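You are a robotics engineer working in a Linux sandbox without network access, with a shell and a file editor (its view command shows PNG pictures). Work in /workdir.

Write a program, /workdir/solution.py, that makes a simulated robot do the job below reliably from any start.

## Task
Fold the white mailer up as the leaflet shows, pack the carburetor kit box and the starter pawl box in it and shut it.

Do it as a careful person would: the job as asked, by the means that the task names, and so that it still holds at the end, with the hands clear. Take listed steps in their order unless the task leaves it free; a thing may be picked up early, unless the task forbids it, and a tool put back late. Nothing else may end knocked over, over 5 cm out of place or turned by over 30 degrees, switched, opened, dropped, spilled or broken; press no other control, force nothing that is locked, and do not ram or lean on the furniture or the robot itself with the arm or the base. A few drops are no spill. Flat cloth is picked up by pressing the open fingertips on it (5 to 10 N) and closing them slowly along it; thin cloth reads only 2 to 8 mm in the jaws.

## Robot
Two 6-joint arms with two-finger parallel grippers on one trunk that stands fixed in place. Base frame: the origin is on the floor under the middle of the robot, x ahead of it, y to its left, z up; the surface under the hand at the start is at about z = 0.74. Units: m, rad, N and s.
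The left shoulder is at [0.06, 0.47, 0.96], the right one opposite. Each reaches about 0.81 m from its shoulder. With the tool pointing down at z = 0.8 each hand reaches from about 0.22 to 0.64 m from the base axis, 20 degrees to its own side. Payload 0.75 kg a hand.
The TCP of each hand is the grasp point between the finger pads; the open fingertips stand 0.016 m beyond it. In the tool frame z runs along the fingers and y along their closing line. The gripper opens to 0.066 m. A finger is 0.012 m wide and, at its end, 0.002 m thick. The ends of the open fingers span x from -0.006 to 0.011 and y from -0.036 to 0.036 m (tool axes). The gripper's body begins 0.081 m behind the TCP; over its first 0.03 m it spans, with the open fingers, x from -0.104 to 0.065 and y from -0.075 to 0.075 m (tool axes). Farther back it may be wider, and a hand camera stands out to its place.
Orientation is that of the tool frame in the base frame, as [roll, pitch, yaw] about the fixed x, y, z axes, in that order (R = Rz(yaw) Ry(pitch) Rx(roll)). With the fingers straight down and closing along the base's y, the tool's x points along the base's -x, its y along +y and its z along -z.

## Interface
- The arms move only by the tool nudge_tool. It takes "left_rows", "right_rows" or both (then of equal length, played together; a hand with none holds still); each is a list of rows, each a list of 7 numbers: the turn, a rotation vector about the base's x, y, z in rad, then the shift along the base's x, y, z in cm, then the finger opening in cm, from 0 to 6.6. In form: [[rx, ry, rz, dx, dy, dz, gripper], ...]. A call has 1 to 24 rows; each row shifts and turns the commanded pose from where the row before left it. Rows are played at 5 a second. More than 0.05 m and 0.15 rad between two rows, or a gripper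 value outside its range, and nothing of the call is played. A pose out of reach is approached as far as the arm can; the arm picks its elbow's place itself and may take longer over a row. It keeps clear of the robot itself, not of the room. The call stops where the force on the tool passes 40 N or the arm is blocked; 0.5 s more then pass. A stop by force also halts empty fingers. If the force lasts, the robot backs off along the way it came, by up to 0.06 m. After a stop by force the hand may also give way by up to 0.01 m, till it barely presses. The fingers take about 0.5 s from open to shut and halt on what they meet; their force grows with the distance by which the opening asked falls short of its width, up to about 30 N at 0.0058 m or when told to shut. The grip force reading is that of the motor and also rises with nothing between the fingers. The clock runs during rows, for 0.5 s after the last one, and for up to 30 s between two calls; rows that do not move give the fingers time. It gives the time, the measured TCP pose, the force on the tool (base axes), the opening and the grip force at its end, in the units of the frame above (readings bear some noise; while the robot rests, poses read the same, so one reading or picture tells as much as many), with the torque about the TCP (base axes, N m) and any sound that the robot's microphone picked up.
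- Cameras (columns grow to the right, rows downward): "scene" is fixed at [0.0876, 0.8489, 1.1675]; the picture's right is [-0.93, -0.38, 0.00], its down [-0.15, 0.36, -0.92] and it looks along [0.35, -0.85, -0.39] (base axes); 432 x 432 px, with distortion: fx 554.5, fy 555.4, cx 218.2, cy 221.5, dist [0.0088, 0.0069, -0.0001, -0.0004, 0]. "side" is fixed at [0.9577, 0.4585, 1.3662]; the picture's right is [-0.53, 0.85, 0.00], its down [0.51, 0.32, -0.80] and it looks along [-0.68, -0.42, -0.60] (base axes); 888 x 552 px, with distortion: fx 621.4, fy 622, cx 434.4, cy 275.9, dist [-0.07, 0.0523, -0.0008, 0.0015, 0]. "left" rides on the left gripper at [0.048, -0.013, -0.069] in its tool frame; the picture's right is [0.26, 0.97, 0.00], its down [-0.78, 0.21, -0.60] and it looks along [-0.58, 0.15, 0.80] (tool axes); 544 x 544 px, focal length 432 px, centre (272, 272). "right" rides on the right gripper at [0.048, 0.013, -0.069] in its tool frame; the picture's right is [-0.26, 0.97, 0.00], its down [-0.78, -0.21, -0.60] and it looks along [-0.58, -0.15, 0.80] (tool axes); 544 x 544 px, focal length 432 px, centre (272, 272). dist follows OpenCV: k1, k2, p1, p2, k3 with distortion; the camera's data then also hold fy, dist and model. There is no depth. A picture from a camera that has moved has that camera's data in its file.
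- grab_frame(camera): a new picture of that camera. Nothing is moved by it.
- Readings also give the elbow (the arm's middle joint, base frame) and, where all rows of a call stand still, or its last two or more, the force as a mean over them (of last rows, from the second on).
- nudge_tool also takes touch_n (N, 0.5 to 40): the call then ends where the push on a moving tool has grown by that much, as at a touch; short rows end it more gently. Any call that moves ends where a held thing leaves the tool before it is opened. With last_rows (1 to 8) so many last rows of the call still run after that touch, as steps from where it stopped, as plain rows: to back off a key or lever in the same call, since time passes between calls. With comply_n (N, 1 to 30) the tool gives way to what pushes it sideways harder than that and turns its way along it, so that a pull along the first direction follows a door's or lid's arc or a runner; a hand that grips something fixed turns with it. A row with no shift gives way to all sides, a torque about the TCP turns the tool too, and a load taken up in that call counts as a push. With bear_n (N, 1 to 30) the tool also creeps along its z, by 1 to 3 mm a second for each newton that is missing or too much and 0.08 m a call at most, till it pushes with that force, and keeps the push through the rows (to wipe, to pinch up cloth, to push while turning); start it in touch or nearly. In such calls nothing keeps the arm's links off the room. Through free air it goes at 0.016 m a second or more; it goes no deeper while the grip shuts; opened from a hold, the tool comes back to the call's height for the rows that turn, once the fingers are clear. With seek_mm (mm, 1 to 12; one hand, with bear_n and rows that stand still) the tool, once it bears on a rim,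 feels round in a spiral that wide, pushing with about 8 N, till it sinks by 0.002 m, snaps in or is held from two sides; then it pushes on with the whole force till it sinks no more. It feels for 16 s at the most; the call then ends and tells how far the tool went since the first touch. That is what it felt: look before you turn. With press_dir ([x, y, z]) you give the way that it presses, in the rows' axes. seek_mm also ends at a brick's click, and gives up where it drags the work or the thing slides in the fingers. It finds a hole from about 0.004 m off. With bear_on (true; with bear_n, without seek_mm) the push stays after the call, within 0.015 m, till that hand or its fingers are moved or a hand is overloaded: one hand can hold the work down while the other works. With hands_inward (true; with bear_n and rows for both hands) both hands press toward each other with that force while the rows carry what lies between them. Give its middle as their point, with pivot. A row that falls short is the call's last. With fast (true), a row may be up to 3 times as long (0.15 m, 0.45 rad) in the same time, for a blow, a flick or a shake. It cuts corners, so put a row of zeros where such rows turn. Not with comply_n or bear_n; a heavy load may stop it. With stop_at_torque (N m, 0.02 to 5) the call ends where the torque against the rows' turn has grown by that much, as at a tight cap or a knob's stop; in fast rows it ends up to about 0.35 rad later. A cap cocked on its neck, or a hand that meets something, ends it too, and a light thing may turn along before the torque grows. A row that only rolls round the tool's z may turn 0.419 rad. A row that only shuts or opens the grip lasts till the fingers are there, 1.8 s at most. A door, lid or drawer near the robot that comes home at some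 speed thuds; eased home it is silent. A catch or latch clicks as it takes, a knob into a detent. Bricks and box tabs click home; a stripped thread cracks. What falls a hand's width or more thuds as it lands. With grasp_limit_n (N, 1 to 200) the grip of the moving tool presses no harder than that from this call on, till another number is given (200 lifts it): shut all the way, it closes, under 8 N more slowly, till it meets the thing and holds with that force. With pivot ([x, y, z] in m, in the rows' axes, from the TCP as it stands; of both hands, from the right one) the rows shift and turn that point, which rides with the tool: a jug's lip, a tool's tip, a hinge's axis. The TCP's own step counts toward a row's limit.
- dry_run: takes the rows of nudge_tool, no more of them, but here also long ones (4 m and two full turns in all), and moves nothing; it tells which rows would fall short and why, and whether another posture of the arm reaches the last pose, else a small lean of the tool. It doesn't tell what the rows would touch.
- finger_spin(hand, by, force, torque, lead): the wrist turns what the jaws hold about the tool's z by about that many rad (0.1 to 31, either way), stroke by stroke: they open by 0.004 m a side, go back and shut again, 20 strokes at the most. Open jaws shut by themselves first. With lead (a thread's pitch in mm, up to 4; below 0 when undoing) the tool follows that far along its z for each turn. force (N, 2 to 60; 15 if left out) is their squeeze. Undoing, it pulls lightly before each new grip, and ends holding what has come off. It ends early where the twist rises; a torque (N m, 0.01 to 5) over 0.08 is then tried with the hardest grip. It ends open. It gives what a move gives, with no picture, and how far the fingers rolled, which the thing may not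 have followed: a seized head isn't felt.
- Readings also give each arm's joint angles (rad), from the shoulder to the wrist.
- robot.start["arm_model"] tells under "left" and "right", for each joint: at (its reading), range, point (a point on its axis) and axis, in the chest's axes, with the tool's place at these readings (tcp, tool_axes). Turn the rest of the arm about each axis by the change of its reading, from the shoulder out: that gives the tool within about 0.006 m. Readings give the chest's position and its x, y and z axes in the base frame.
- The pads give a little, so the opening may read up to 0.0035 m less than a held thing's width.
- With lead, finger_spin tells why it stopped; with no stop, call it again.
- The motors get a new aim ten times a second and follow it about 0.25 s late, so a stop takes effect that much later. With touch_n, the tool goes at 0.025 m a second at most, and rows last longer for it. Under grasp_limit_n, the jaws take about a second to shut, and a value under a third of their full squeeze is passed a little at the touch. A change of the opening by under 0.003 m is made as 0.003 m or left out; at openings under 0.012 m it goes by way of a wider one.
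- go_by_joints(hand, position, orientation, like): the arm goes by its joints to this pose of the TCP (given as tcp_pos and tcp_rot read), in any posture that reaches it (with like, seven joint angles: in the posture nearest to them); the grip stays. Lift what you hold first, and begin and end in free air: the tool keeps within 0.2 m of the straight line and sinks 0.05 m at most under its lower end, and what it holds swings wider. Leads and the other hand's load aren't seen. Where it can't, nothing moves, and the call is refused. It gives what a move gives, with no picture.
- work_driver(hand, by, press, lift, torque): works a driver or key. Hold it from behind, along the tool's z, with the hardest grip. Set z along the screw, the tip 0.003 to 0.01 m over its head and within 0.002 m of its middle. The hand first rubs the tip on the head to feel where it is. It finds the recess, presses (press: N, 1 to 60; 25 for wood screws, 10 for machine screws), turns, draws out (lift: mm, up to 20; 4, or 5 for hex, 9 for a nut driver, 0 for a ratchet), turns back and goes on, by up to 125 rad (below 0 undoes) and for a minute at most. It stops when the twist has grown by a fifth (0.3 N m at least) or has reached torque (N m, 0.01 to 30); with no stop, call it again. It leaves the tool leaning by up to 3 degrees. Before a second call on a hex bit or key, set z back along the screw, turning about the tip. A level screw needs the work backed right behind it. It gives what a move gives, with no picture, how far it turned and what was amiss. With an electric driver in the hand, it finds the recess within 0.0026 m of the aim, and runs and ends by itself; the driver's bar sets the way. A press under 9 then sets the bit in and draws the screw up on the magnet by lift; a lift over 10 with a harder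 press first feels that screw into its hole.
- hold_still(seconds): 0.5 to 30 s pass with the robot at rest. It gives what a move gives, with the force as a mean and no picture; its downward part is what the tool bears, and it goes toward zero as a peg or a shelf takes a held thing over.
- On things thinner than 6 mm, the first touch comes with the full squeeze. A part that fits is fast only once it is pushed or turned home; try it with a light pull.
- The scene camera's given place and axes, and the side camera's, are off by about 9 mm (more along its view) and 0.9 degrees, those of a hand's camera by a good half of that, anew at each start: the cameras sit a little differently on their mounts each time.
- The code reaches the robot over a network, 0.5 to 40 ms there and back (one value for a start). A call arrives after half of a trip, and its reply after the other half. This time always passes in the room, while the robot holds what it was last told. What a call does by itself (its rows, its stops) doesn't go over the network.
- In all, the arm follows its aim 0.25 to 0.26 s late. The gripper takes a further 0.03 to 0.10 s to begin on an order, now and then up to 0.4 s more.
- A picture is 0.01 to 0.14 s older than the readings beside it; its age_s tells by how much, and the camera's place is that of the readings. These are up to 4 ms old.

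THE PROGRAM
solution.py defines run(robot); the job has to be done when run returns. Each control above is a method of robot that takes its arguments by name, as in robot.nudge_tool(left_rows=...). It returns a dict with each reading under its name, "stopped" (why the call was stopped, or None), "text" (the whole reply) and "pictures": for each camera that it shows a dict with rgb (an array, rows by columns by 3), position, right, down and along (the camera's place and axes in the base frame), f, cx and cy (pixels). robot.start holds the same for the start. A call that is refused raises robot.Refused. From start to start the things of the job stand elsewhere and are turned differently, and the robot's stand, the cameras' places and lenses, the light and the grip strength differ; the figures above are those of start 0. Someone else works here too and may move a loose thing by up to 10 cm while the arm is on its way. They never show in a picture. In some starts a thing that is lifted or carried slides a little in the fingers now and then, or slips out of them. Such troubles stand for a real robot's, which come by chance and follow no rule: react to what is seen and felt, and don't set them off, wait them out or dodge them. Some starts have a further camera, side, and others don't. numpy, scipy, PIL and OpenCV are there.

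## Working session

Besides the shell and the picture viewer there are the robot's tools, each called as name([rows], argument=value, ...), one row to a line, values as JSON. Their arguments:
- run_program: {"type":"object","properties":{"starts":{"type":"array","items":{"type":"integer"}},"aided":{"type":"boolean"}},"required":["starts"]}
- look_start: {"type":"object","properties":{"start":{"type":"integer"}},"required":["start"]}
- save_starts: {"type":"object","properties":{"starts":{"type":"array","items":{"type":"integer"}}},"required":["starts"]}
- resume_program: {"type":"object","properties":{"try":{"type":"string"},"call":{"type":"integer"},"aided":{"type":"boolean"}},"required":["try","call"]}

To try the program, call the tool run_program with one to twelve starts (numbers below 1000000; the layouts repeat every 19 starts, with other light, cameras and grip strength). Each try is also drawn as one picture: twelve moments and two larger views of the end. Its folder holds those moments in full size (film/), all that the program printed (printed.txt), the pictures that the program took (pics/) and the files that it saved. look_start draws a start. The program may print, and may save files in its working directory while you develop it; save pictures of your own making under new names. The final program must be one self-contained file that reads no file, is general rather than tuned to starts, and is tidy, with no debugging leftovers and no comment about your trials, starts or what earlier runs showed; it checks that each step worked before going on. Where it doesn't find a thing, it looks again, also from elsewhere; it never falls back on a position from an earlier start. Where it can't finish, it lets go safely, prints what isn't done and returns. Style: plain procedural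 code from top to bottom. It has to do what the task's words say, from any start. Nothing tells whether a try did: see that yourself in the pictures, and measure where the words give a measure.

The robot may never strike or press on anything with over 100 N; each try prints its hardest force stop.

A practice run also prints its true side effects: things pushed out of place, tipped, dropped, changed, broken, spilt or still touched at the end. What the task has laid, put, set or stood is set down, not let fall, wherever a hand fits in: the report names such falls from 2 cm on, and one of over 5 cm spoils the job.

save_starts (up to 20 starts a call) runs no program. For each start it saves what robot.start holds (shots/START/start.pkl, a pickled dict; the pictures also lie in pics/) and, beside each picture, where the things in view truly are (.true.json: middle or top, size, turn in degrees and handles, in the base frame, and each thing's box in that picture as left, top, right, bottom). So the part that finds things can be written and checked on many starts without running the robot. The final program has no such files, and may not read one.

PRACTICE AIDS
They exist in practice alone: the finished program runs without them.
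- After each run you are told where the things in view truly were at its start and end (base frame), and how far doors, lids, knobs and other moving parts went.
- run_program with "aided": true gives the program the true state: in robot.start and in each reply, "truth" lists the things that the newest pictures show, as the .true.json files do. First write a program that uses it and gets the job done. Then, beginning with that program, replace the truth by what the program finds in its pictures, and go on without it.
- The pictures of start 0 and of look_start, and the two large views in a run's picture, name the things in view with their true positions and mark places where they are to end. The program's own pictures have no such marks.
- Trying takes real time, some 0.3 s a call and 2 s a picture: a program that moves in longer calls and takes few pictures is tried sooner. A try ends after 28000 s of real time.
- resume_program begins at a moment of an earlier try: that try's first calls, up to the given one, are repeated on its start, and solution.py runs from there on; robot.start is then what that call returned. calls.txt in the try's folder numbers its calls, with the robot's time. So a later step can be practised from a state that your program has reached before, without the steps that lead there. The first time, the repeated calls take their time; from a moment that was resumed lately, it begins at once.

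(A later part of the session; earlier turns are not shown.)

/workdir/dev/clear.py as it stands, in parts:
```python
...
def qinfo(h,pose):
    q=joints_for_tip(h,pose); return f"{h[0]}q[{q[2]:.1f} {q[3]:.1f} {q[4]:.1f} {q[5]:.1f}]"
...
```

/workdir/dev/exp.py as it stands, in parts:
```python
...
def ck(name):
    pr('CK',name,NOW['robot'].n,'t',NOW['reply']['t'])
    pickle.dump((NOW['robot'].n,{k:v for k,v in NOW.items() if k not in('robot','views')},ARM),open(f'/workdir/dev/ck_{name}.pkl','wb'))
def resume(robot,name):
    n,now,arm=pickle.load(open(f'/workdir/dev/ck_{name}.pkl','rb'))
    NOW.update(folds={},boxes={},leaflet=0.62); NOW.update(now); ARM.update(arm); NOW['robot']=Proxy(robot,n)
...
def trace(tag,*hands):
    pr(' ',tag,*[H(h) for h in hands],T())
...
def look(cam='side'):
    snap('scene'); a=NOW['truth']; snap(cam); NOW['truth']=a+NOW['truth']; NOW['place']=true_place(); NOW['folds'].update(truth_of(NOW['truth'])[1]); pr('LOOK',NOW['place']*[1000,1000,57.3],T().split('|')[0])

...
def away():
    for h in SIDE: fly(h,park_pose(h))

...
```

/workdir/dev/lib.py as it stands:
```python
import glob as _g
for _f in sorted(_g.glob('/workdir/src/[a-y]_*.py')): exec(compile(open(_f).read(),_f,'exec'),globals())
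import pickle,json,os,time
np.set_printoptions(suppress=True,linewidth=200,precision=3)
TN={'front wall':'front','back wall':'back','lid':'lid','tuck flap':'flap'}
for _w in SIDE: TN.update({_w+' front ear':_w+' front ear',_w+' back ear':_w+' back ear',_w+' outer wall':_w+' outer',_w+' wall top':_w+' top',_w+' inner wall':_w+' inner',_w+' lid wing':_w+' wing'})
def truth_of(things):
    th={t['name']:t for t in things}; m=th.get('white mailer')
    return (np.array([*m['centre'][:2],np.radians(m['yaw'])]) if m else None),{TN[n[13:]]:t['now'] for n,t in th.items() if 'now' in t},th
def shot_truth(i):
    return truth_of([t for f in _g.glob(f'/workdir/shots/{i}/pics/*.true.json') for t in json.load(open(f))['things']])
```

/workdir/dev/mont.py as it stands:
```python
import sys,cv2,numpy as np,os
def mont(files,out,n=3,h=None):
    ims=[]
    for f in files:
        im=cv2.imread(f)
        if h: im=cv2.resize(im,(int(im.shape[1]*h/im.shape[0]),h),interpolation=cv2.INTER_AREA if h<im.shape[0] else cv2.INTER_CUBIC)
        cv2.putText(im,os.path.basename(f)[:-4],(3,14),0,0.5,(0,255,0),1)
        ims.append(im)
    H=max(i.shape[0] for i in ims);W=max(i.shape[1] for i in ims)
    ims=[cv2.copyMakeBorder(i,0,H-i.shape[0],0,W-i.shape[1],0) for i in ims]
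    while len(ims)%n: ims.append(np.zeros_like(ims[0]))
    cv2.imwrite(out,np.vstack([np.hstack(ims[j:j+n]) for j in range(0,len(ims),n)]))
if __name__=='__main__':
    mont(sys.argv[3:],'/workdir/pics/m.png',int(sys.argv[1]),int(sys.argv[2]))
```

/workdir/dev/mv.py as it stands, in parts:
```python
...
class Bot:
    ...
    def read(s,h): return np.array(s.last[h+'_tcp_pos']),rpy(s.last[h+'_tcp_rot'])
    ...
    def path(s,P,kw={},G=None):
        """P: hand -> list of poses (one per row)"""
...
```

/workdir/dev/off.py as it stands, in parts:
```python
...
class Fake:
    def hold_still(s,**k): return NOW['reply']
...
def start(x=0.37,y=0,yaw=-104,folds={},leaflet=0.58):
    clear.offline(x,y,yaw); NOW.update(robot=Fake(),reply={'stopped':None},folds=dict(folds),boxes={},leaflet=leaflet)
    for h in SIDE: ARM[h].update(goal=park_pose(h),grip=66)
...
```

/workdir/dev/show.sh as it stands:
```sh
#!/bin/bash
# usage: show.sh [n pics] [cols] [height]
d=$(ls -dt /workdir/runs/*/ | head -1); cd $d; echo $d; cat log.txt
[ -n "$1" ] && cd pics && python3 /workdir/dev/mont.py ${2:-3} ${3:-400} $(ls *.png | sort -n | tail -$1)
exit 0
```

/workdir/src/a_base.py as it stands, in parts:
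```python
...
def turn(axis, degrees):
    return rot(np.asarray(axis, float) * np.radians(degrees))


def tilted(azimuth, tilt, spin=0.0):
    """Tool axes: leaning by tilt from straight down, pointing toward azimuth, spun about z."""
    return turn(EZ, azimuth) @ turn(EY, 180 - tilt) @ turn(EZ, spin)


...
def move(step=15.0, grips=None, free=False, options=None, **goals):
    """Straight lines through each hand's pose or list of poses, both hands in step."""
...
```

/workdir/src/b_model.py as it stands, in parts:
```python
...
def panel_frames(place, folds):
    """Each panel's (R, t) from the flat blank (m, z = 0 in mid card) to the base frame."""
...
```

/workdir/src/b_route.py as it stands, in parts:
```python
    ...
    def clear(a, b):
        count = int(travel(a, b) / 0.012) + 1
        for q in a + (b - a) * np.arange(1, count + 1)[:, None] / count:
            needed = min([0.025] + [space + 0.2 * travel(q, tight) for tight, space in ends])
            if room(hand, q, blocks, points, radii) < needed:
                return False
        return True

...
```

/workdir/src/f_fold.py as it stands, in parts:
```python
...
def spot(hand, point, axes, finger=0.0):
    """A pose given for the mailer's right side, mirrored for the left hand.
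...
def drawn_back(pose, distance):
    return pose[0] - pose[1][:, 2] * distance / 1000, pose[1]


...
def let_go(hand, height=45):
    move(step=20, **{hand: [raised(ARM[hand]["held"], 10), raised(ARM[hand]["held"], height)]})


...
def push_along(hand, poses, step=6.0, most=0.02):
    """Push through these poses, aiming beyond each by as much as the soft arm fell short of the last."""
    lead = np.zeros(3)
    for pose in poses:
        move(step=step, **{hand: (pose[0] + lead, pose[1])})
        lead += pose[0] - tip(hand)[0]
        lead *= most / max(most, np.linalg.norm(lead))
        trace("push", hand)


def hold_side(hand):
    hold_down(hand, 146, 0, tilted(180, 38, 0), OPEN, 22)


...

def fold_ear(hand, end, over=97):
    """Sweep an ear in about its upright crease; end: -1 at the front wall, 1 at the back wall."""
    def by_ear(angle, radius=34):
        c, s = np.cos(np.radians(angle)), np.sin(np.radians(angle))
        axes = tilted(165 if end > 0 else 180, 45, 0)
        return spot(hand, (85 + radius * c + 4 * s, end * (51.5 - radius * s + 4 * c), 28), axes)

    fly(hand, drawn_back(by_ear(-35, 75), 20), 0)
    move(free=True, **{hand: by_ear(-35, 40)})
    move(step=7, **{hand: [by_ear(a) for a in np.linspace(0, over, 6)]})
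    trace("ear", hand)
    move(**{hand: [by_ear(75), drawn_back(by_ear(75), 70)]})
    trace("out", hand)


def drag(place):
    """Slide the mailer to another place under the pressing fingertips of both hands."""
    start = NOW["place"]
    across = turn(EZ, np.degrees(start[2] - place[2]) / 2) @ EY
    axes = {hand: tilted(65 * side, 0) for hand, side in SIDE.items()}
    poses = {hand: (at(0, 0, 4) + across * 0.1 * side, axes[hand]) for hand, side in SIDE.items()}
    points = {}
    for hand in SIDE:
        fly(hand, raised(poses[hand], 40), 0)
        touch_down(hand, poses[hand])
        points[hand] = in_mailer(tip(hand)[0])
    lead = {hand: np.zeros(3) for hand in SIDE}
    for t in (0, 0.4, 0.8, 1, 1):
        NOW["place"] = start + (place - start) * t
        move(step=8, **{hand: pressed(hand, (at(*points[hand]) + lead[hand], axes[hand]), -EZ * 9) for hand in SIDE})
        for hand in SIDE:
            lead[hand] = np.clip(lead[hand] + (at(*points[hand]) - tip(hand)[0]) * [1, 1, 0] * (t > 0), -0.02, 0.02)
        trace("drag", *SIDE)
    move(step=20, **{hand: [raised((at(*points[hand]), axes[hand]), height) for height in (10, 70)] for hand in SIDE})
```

```bash
cd /workdir; python3 - <<'EOF'
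s=open('src/f_fold.py').read()
a=s.index('def fold_ear'); b=s.index('def drag')
s=s[:a]+'''def fold_ear(hand, end):
    """Sweep an ear in about its upright crease, well past square, so that it springs back to square."""
    wall = "back" if end > 0 else "front"

    def by_ear(angle, reach=36.0):
        R, t = panel_frames(np.zeros(3), {wall: NOW["folds"][wall], "right %s ear" % wall: angle})["right %s ear" % wall]
        point = (R @ [(85 + reach) / 1000, 0.081 * end, -0.005] + t - EZ * TABLE) * 1000
        return spot(hand, (*point[:2], 32), tilted(180 + 8 * end * (angle > 90), 62, 0))

    fly(hand, by_ear(-25, 75), 0)
    move(free=True, **{hand: by_ear(-25)})
    push_along(hand, [by_ear(angle) for angle in (10, 45, 75, 100, 120, 138, 150)])
    NOW["reply"] = NOW["robot"].hold_still(seconds=3)
    trace("over", hand)
    move(step=10, **{hand: [by_ear(120), by_ear(90), by_ear(60), drawn_back(by_ear(60), 30)]})
    NOW["folds"]["%s %s ear" % (hand, wall)] = 85
    trace("out", hand)


'''+s[b:]
s=s.replace("def drag(place):","def drag(place, reach):")
s=s.replace("axes = {hand: tilted(65 * side, 0) for hand, side in SIDE.items()}","axes = {hand: tilted(-80 * side, 36) for hand, side in SIDE.items()}")
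s=s.replace("across * 0.1 * side","across * reach * side")
s=s.replace("across = turn(EZ, np.degrees(start[2] - place[2]) / 2) @ EY","across = turn(EZ, np.degrees(start[2] - place[2]) / 2) @ EY if reach < 0.12 else at(-1000, 0, 0) - at(0, 0, 0)")
s=s.replace('''        trace("drag", *SIDE)\n''','')
s=s.replace('''        trace("push", hand)\n''','''    trace("push", hand)\n''')
open('src/f_fold.py','w').write(s)
EOF
cat > dev/d2.py <<'EOF'
from off import *
start(0.365,0,-105,folds=dict(back=80,lid=6,front=80),leaflet=0.6)
drag(np.array([0.36,0,-np.pi/2]),0.15)
for h in SIDE:
    hold_side(OTHER[h]); fold_ear(h,1); fold_ear(h,-1); let_go(OTHER[h])
EOF
cd dev; python3 d2.py; cd ..; cat > solution.py <<'EOF'
import sys
sys.path.insert(0,'/workdir/dev')
from exp import *
def run(robot):
    resume(robot,'s5')
    drag(np.array([0.36,0,-np.pi/2]),0.15); look(); ck('s6')
    for h in ('right','left'):
        hold_side(OTHER[h]); fold_ear(h,1); fold_ear(h,-1); let_go(OTHER[h]); look(); ck('e'+h)
    away(); look(); ck('s7')
EOF
```

```text
   JOINTS left ['fold_ear:163'] [2.1, 1.8, 1.0, -3.1] [2.5, 2.1, 1.2, -2.7]
   JOINTS left ['fold_ear:164'] [2.3, 2.1, 1.0, -3.0] [2.4, 2.1, 1.0, -3.0]
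   JOINTS right ['fold_ear:163'] [2.1, 1.8, 1.0, -3.1] [2.5, 2.1, 1.2, -2.7]
   JOINTS right ['fold_ear:164'] [2.3, 2.1, 1.0, -3.0] [2.4, 2.1, 1.0, -3.0]
```

resume_program(try="033_start15", call=117, aided=true)

```text
start 15: the program crashed; ended at 290 s after 37 calls; force stops 0; side effects: parts mailer left side is still touched; parts mailer left roll is still touched; picture: runs/034_start15/film.png
truly, at the start (base frame, m): white mailer middle [0.347, -0.027, 0.741], turned -86.0 degrees; carburetor kit box middle [0.329, 0.338, 0.749], turned 42.0 degrees; white mailer inside top [0.351, -0.026, 0.743], turned -86.0 degrees; starter pawl box middle [0.292, -0.367, 0.75], turned -39.0 degrees; white mailer right wall top middle [0.358, -0.187, 0.741], turned to -0.0 degrees (shut 90.0, open 0.0); white mailer right outer wall middle [0.356, -0.149, 0.741], turned to -0.0 degrees (shut 90.0, open 0.0); white mailer right inner wall middle [0.361, -0.224, 0.741], turned to -0.0 degrees (shut 90.0, open 0.0); white mailer right back ear middle [0.439, -0.128, 0.741], turned to 0.0 degrees (shut 90.0, open 0.0); white mailer right front ear middle [0.27, -0.14, 0.741], turned to -0.0 degrees (shut 90.0, open 0.0); white mailer right lid wing middle [0.523, -0.117, 0.741], turned to 0.0 degrees (shut 90.0, open 0.0); white mailer left wall top middle [0.335, 0.134, 0.741], turned to -0.0 degrees (shut 90.0, open 0.0); white mailer left inner wall middle [0.333, 0.171, 0.741], turned to -0.0 degrees (shut 90.0, open 0.0); white mailer left outer wall middle [0.338, 0.096, 0.741], turned to -0.0 degrees (shut 90.0, open 0.0); white mailer back wall middle [0.433, -0.02, 0.741], turned to -0.0 degrees (shut 90.0, open 0.0); white mailer left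 front ear middle [0.255, 0.075, 0.741], turned to -0.0 degrees (shut 90.0, open 0.0); white mailer front wall middle [0.261, -0.033, 0.741], turned to 0.0 degrees (shut 90.0, open 0.0)
truly, at the end (base frame, m): white mailer middle [0.379, -0.009, 0.742], turned -104.0 degrees; carburetor kit box middle [0.329, 0.338, 0.749], turned 42.0 degrees; white mailer inside top [0.383, -0.01, 0.743], turned -104.0 degrees; starter pawl box middle [0.292, -0.367, 0.75], turned -39.0 degrees; white mailer left wall top middle [0.418, 0.148, 0.741], turned to 0.3 degrees (shut 90.0, open 0.0); white mailer left outer wall middle [0.409, 0.111, 0.741], turned to -0.0 degrees (shut 90.0, open 0.0); white mailer left inner wall middle [0.427, 0.183, 0.742], turned to -0.0 degrees (shut 90.0, open 0.0); white mailer right front ear middle [0.297, -0.099, 0.774], turned to -1.2 degrees (shut 90.0, open 0.0); white mailer right wall top middle [0.341, -0.165, 0.742], turned to 1.1 degrees (shut 90.0, open 0.0); white mailer left back ear middle [0.46, 0.082, 0.774], turned to -1.1 degrees (shut 90.0, open 0.0); white mailer right inner wall middle [0.332, -0.201, 0.743], turned to 1.2 degrees (shut 90.0, open 0.0); white mailer left front ear middle [0.351, 0.109, 0.774], turned to 4.3 degrees (shut 90.0, open 0.0); white mailer right outer wall middle [0.35, -0.128, 0.742], turned to 0.0 degrees (shut 90.0, open 0.0); white mailer right back ear middle [0.407, -0.126, 0.774], turned to 3.6 degrees (shut 90.0, open 0.0); white mailer left lid wing middle [0.466, 0.075, 0.859], turned to 0.0 degrees (shut 90.0, open 0.0); white mailer right lid wing middle [0.417, -0.123, 0.859], turned to 1.4 degrees (shut 90.0, open 0.0)
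truly, parts that move: white mailer right wall top turns from 90 (shut) to 0 (open) degrees: -0 at the start, -0 to 1.9 on the way, 1.1 at the end; white mailer right outer wall turns from 90 (shut) to 0 (open) degrees: -0 at the start, -4.5 to 1.8 on the way, 0 at the end; white mailer right inner wall turns from 90 (shut) to 0 (open) degrees: -0 at the start, -0 to 1.3 on the way, 1.2 at the end; white mailer right back ear turns from 90 (shut) to 0 (open) degrees: 0 at the start, -2.6 to 25 on the way, 3.6 at the end; white mailer right front ear turns from 90 (shut) to 0 (open) degrees: -0 at the start, -4.3 to -0 on the way, -1.2 at the end; white mailer right lid wing turns from 90 (shut) to 0 (open) degrees: 0 at the start, 0 to 1.5 on the way, 1.4 at the end; white mailer left wall top turns from 90 (shut) to 0 (open) degrees: -0 at the start, -0 to 5.3 on the way, 0.3 at the end; white mailer left inner wall turns from 90 (shut) to 0 (open) degrees: -0 at the start, -0 to -0 on the way, -0 at the end
Traceback (most recent call last):
  File "solution.py", line 8, in run
    hold_side(OTHER[h]); fold_ear(h,1); fold_ear(h,-1); let_go(OTHER[h]); look(); ck('e'+h)
                                        ~~~~~~~~^^^^^^
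  File "/workdir/src/f_fold.py", line 163, in fold_ear
    fly(hand, by_ear(-25, 75), 0)
    ~~~^^^^^^^^^^^^^^^^^^^^^^^^^^
  File "/workdir/src/b_route.py", line 118, in fly
    raise Stuck("the %s hand was stopped on its way" % hand)
lib.Stuck: the right hand was stopped on its way
```

```bash
cd /workdir; dev/show.sh 2 2 600
```

```text
/workdir/runs/034_start15/
LOOK [384.8, -9.2, -99.2] LFE=4.3 
CK s6 136 t 259.6
  push r:(57,35,30.8) e(2,3,1) F[4,-4,2] RBE=6 back=105 LFE=4.3 lid=5.6 |d 0 -13 2 -5 t0
  over r:(56,36,30.7) e(1,4,1) F[4,-3,4] RBE=6 back=104 LFE=4.3 lid=5.6 |d 0 -13 2 -5 t0
  out r:(133,30,47.5) e(-0,2,1) F[-2,3,-4] RBE=5.9 LFE=4.3 |d 0 -14 2 -5 t0
   TIGHT right ['fold_ear:163'] 5
   JOINTS right ['fold_ear:163'] [2.2, 2.0, 0.9, -3.1] [2.5, 2.4, 1.0, -2.8]
REACH right hand out of reach, approached as f
```

View /workdir/pics/m.png

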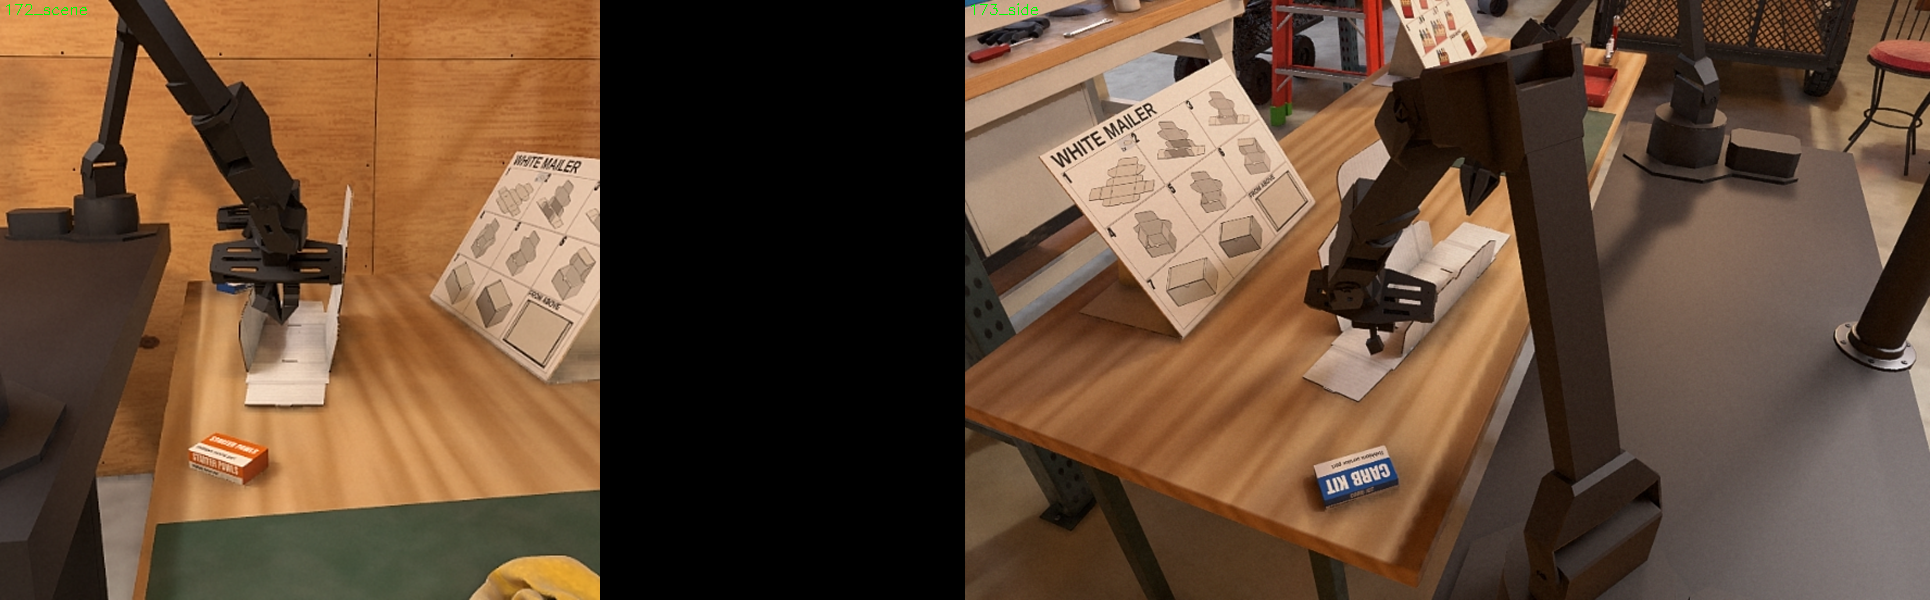

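```bash
cd /workdir/dev; cat > d2.py <<'EOF'
from off import *
for x,yaw in((0.35,-90),(0.38,-90),(0.36,-80),(0.36,-100)):
  start(x,0,yaw)
  for az,tilt,spin in((180,62,0),(195,62,0),(180,45,0),(195,45,0),(180,55,12),(200,55,10)):
    print(x,yaw,az,tilt,spin,*[clear.qinfo('right',spot('right',p,tilted(az,tilt,spin))) for p in((150,-85,30),(90,-45,30),(55,-52,30))])
EOF
python3 d2.py; python3 - <<'EOF'
import pickle
s=pickle.load(open('/workdir/shots/0/start.pkl','rb'))
print([j['range'] for j in s['arm_model']['right']['joints']] if 'joints' in s['arm_model']['right'] else s['arm_model']['right'])
EOF
```

```text
0.35 -90 180 62 0 rq[2.5 2.1 1.0 -3.1] rq[2.2 2.1 0.9 -2.9] rq[2.2 2.2 0.9 -2.8]
0.35 -90 195 62 0 rq[2.3 1.7 1.0 -2.9] rq[2.0 1.7 1.0 -2.7] rq[2.0 1.7 1.0 -2.6]
0.35 -90 180 45 0 rq[2.4 1.9 0.6 -2.7] rq[2.2 1.8 0.6 -2.5] rq[2.1 1.8 0.5 -2.4]
0.35 -90 195 45 0 rq[2.3 1.5 0.7 -2.6] rq[2.0 1.4 0.7 -2.3] rq[1.9 1.4 0.7 -2.2]
0.35 -90 180 55 12 rq[2.5 2.1 0.9 -2.7] rq[2.2 2.0 0.8 -2.5] rq[2.1 2.1 0.7 -2.5]
0.35 -90 200 55 10 rq[2.2 1.5 0.9 -2.6] rq[2.0 1.5 0.9 -2.4] rq[1.9 1.5 0.9 -2.3]
0.38 -90 180 62 0 rq[2.4 2.0 1.0 -3.0] rq[2.1 2.0 0.9 -2.8] rq[2.1 2.1 0.9 -2.8]
0.38 -90 195 62 0 rq[2.2 1.6 1.1 -2.8] rq[1.9 1.6 1.0 -2.6] rq[1.9 1.6 1.0 -2.6]
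0.38 -90 180 45 0 rq[2.3 1.8 0.6 -2.6] rq[2.1 1.6 0.6 -2.4] rq[2.0 1.6 0.5 -2.3]
0.38 -90 195 45 0 rq[2.2 1.4 0.8 -2.5] rq[1.9 1.3 0.8 -2.3] rq[1.9 1.3 0.7 -2.2]
0.38 -90 180 55 12 rq[2.4 2.0 0.8 -2.7] rq[2.1 1.9 0.8 -2.4] rq[2.0 1.9 0.7 -2.4]
0.38 -90 200 55 10 rq[2.1 1.4 1.0 -2.5] rq[1.9 1.4 0.9 -2.3] rq[1.8 1.4 0.9 -2.2]
0.36 -80 180 62 0 rq[2.3 1.7 1.0 -2.9] rq[2.0 1.7 1.0 -2.7] rq[2.0 1.8 0.9 -2.7]
0.36 -80 195 62 0 rq[2.1 1.3 1.1 -2.7] rq[1.8 1.4 1.1 -2.5] rq[1.8 1.4 1.1 -2.5]
0.36 -80 180 45 0 rq[2.2 1.5 0.7 -2.5] rq[2.0 1.4 0.7 -2.3] rq[2.0 1.4 0.6 -2.2]
0.36 -80 195 45 0 rq[2.1 1.2 0.9 -2.5] rq[1.8 1.1 0.9 -2.3] rq[1.8 1.2 0.8 -2.2]
0.36 -80 180 55 12 rq[2.3 1.6 0.9 -2.5] rq[2.0 1.6 0.8 -2.3] rq[2.0 1.7 0.8 -2.3]
0.36 -80 200 55 10 rq[2.0 1.2 1.1 -2.4] rq[1.8 1.2 1.1 -2.2] rq[1.7 1.2 1.0 -2.2]
0.36 -100 180 62 0 rq[2.5 2.5 1.1 -3.1] rq[2.3 2.4 0.9 -3.0] rq[2.2 2.5 0.8 -2.9]
0.36 -100 195 62 0 rq[2.4 2.1 1.0 -3.0] rq[2.2 2.0 0.9 -2.8] rq[2.1 2.0 0.9 -2.8]
0.36 -100 180 45 0 rq[2.5 2.4 0.6 -2.9] rq[2.2 2.2 0.5 -2.6] rq[2.1 2.1 0.4 -2.5]
0.36 -100 195 45 0 rq[2.4 1.9 0.6 -2.7] rq[2.1 1.7 0.6 -2.4] rq[2.0 1.6 0.5 -2.3]
0.36 -100 180 55 12 rq[2.5 2.5 0.9 -2.8] rq[2.3 2.4 0.7 -2.7] rq[2.2 2.4 0.6 -2.6]
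0.36 -100 200 55 10 rq[2.4 1.9 0.9 -2.7] rq[2.1 1.7 0.8 -2.4] rq[2.0 1.8 0.8 -2.4]
{'at': [0.99833, 0.81263, 0.0, 0.43494, 0.00175, 1.91986, 0.99013], 'range': [[-3.05433, 3.05433], [-1.81514, 1.22173], [0.0, 0.0], [0.03491, 3.10669], [-3.05433, 3.05433], [-1.8326, 2.19911], [-3.05433, 3.05433]], 'point': [[0.06, -0.47, -0.0481], [0.06, -0.47, 0.0], [0.06, -0.47, 0.0], [0.2002, -0.2525, 0.163], [0.3029, -0.0931, 0.2266], [0.3542, -0.0134, 0.2583], [0.3526, -0.0155, 0.1536]], 'axis': [[0.0, 0.0, 1.0], [-0.8406, 0.5417, 0.0], [0.0, 0.0, 0.0], [-0.8406, 0.5417, 0.0], [0.5136, 0.7971, 0.3177], [-0.8409, 0.5412, 0.0017], [-0.0154, -0.0208, -0.9997]], 'slides': [False, False, False, False, False, False, False], 'tcp': [0.3512, -0.0175, 0.0587], 'tool_axes': [[-0.9999, -0.0079, 0.0148], [-0.0082, 0.9998, -0.0207], [-0.0146, -0.0208, -0.9997]]}
```

```bash
cd /workdir; ls; wc -l src/* dev/*; cat src/a_base.py
```

```text
dev
pics
runs
shots
solution.py
src
start0
    230 src/a_base.py
     85 src/b_model.py
    118 src/b_route.py
    220 src/c_see.py
     68 src/d_cal.py
    190 src/f_fold.py
      0 dev/__pycache__
     23 dev/cal1.py
     40 dev/cal2.py
     41 dev/cal3.py
      1 dev/cal_15.pkl
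     35 dev/ck_b1.pkl
     42 dev/ck_b2.pkl
     30 dev/ck_back.pkl
     84 dev/ck_ears.pkl
     36 dev/ck_f1.pkl
     83 dev/ck_front.pkl
     33 dev/ck_h1.pkl
     33 dev/ck_h2.pkl
     33 dev/ck_hold.pkl
     44 dev/ck_s1.pkl
     76 dev/ck_s2.pkl
     88 dev/ck_s3.pkl
     75 dev/ck_s4.pkl
    110 dev/ck_s5.pkl
     60 dev/ck_s6.pkl
     30 dev/ck_w0.pkl
     46 dev/ck_wing.pkl
     58 dev/clear.py
     15 dev/d1.py
      5 dev/d2.py
     91 dev/exp.py
     52 dev/fing.py
     11 dev/fr3.py
     10 dev/fr4.py
     13 dev/fric.py
     19 dev/geo0.py
     13 dev/handview.py
     52 dev/kin.py
     16 dev/kp.py
     11 dev/lib.py
     74 dev/model.py
     14 dev/mont.py
     64 dev/mv.py
     25 dev/off.py
     26 dev/rect0.py
     18 dev/sag.py
     21 dev/sag2.py
      5 dev/show.sh
      8 dev/t_search.py
     15 dev/t_top.py
   2590 total
import cv2
import numpy as np
from scipy.ndimage import map_coordinates
from scipy.optimize import least_squares
from scipy.spatial.transform import Rotation

# ---------------------------------------------------------------- figures

TABLE = 0.74
CARD = 0.0028
SIDE = {"left": 1, "right": -1}
OTHER = {"left": "right", "right": "left"}
EX, EY, EZ = np.eye(3)

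UPPER_ARM, FOREARM, HAND = np.hypot(0.3, 0.06), 0.3, 0.1997
TIP = np.array([0.0036, 0.0, 0.016])  # middle of the fingers' ends, from the TCP
STIFFNESS = np.array([70.0, 265.0, 227.0, 78.0, 75.0, 30.0])  # of each joint, N m / rad
OPEN = 66.0

NOW = {}  # the robot, its last reply and what is known of the mailer
ARM = {}  # per hand: command, grip and calibration


class Stuck(Exception):
    """A step that cannot be finished."""


# ---------------------------------------------------------------- geometry

def unit(v):
    v = np.asarray(v, float)
    return v / np.linalg.norm(v)


def rot(v):
    return cv2.Rodrigues(np.asarray(v, float))[0]


def rotvec(R):
    return Rotation.from_matrix(R).as_rotvec()


def turn(axis, degrees):
    return rot(np.asarray(axis, float) * np.radians(degrees))


def tilted(azimuth, tilt, spin=0.0):
    """Tool axes: leaning by tilt from straight down, pointing toward azimuth, spun about z."""
    return turn(EZ, azimuth) @ turn(EY, 180 - tilt) @ turn(EZ, spin)


def shoulder(hand):
    return np.array([0.06, 0.47 * SIDE[hand], 0.96])


def forward(hand, q):
    """TCP pose for six joint angles."""
    s = -SIDE[hand]
    R = rot(EZ * s * q[0]) @ rot(EY * q[1])
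    p = shoulder(hand) + R @ [0.06, 0, 0.3]
    R = R @ rot(EY * q[2]) @ rot(EZ * s * q[3])
    p = p + R[:, 2] * FOREARM
    R = R @ rot(EY * q[4]) @ rot(EZ * s * q[5])
    return p + R[:, 2] * HAND, R


def inverse(hand, p, R):
    """Joint angles for a TCP pose; the arm is stretched out where the pose is too far."""
    s = -SIDE[hand]
    w = p - HAND * R[:, 2] - shoulder(hand)
    d = min(np.linalg.norm(w), UPPER_ARM + FOREARM - 1e-5)
    heading, crank = np.arctan2(w[1], w[0]), np.arctan2(0.06, 0.3)
    lift = np.arctan2(np.hypot(w[0], w[1]), w[2]) - crank
    lift -= np.arccos((UPPER_ARM ** 2 + d * d - FOREARM ** 2) / (2 * UPPER_ARM * d))
    elbow = np.pi + crank - np.arccos((UPPER_ARM ** 2 + FOREARM ** 2 - d * d) / (2 * UPPER_ARM * FOREARM))
    M = (rot(EZ * heading) @ rot(EY * (lift + elbow))).T @ R
    return np.array([s * heading, lift, elbow, s * np.arctan2(M[1, 2], M[0, 2]),
                     np.arccos(np.clip(M[2, 2], -1, 1)), s * np.arctan2(M[2, 1], -M[2, 0])])


def tip_from_joints(hand, q, cal=None):
    """True fingertip pose for joint readings. cal: joint offsets, shoulder shift, tool shift."""
    cal = ARM[hand]["cal"] if cal is None else cal
    p, R = forward(hand, q + cal[:6])
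    return p + cal[6:9] + R @ (TIP + cal[9:12]), R


def joints_for_tip(hand, pose):
    cal = ARM[hand]["cal"]
    p, R = pose
    return inverse(hand, p - cal[6:9] - R @ (TIP + cal[9:12]), R) - cal[:6]


def read_pose(hand, reply):
    return np.array(reply[hand + "_tcp_pos"]), Rotation.from_euler("xyz", reply[hand + "_tcp_rot"]).as_matrix()


def joints(hand):
    return inverse(hand, *read_pose(hand, NOW["reply"]))


def tip(hand):
    return tip_from_joints(hand, joints(hand))


def reachable(hand, pose):
    q = joints_for_tip(hand, pose)
    return q[2] > 0.5 and abs(q[3]) < 2.6 and 0.2 < q[4] < 2.1 and abs(q[5]) < 2.95


def jacobian(hand, q):
    return np.array([tip_from_joints(hand, q + step)[0] - tip_from_joints(hand, q - step)[0]
                     for step in np.eye(6) * 1e-4]).T / 2e-4


def pressed(hand, pose, force):
    """The pose to aim at, so that the soft arm pushes with this force on something at that pose."""
    q = joints_for_tip(hand, pose)
    return tip_from_joints(hand, q + jacobian(hand, q).T @ force / STIFFNESS)


def droop(q):
    """How far each joint gives under the arm's own weight."""
    s, c = np.sin(q[1] + q[2]), np.cos(q[1] + q[2])
    elbow = 0.06 * np.cos(q[1]) + 0.3 * np.sin(q[1])
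    hand = 0.3 * s + 0.1 * (np.cos(q[4]) * s + np.sin(q[4]) * np.cos(q[3]) * c)
    return np.array([0, 0.063 * elbow + 0.026 * hand, 0.03 * hand, -0.02 * np.sin(q[4]) * np.sin(q[3]) * s,
                     0.007 * (np.sin(q[4]) * c + np.cos(q[4]) * np.cos(q[3]) * s), 0])


def trail(q):
    """How far each joint trails its aim by friction."""
    return np.array([5.5, 4.0, 6.2, 1.2, 2.0, 5.5]) * 1e-3 + np.abs(droop(q)) * [0, 0.5, 0.2, 0.1, 0, 0]


def blend(a, b, t):
    return a[0] + (b[0] - a[0]) * t, rot(rotvec(b[1] @ a[1].T) * t) @ a[1]


# ---------------------------------------------------------------- moving

def begin(robot):
    NOW.update(robot=robot, reply=robot.start, place=None, folds={}, boxes={}, leaflet=0.58)
    for hand in SIDE:
        ARM[hand] = dict(cal=np.zeros(15), sag=np.zeros(6), grip=round(robot.start[hand + "_finger_gap"] * 1000, 1))
        position, axes = park_pose(hand)
        NOW["reply"] = robot.go_by_joints(hand=hand, position=position.tolist(),
                                          orientation=Rotation.from_matrix(axes).as_euler("xyz").tolist())
        restart_command(hand)
        ARM[hand]["command"] = (position, axes)


def restart_command(hand):
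    """The robot's command is the measured pose at the start and after a stop."""
    arm = ARM[hand]
    arm.update(command=read_pose(hand, NOW["reply"]), aim=joints(hand), goal=tip(hand), way=np.zeros(6))


def play(paths, grips=None, free=False, **options):
    """Play one fingertip pose a row, leading each joint by its friction. True if not stopped.

    After a move in free air the joints' sag is learnt from where they came to rest.
    """
    count = len(next(iter(paths.values())))
    for first in range(0, count, 24):
        rows = {}
        for hand, path in paths.items():
            arm = ARM[hand]
            rows[hand + "_rows"] = []
            for i in range(first, min(first + 24, count)):
                if grips and hand in grips:
                    arm["grip"] = float(np.broadcast_to(grips[hand], count)[i])
                q = joints_for_tip(hand, path[i])
                arm["way"] = np.clip(arm["way"] + (q - arm["aim"]) / 0.001, -1, 1)
                p, R = forward(hand, q - droop(q) - arm["sag"] + arm["way"] * trail(q))
                spin, shift = rotvec(R @ arm["command"][1].T), p - arm["command"][0]
                spin *= min(1, 0.148 / (np.linalg.norm(spin) + 1e-9))
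                shift *= min(1, 0.049 / (np.linalg.norm(shift) + 1e-9))
                rows[hand + "_rows"].append([*map(float, spin), *map(float, shift * 100), arm["grip"] / 10])
                arm.update(aim=q, goal=path[i], command=(arm["command"][0] + shift, rot(spin) @ arm["command"][1]))
        reply = NOW["reply"] = NOW["robot"].nudge_tool(**rows, **options)
        short = [hand for hand in paths if any(key.startswith(hand + " hand out of reach") for key in reply)]
        if reply["stopped"] or short:
            for hand in paths:
                restart_command(hand)
            return False
    if free:
        for hand in paths:
            arm = ARM[hand]
            arm["aim"] = joints(hand)
            arm["sag"] += 0.5 * (arm["aim"] - inverse(hand, *arm["command"]) - droop(arm["aim"])
                                 + arm["way"] * trail(arm["aim"]) - arm["sag"])
    return True


def spaced(hand, poses, step):
    """Distance along a chain of poses from the hand's last goal on, in rows of step mm."""
    chain = [ARM[hand]["goal"]] + poses
    return [max(np.linalg.norm(b[0] - a[0]) * 1000 / step, np.linalg.norm(rotvec(b[1] @ a[1].T)) / 0.1)
            for a, b in zip(chain, chain[1:])]


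def move(step=15.0, grips=None, free=False, options=None, **goals):
    """Straight lines through each hand's pose or list of poses, both hands in step."""
    goals = {hand: goal if isinstance(goal, list) else [goal] for hand, goal in goals.items()}
    legs = max(len(poses) for poses in goals.values())
    goals = {hand: poses + poses[-1:] * (legs - len(poses)) for hand, poses in goals.items()}
    counts = np.ceil(np.max([spaced(hand, poses, step) for hand, poses in goals.items()], axis=0) + 1e-6)
    paths = {}
    for hand, poses in goals.items():
        chain = [ARM[hand]["goal"]] + poses
        paths[hand] = [blend(a, b, k / n) for a, b, n in zip(chain, chain[1:], counts) for k in np.arange(1, n + 1)]
    return play(paths, grips, free, **(options or {}))


def settle(*hands, within=0.0015):
    """In free air: correct until the fingertips are where they were sent."""
    for _ in range(3):
        off = [hand for hand in hands if np.linalg.norm(tip(hand)[0] - ARM[hand]["goal"][0]) > within]
        if not off:
            return
        play({hand: [ARM[hand]["goal"]] * 2 for hand in off}, free=True)


def grip(rows=3, options=None, **openings):
    play({hand: [ARM[hand]["goal"]] * rows for hand in openings}, openings, **(options or {}))


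def gap(hand):
    return NOW["reply"][hand + "_finger_gap"] * 1000wc: dev/__pycache__: Is a directory
```

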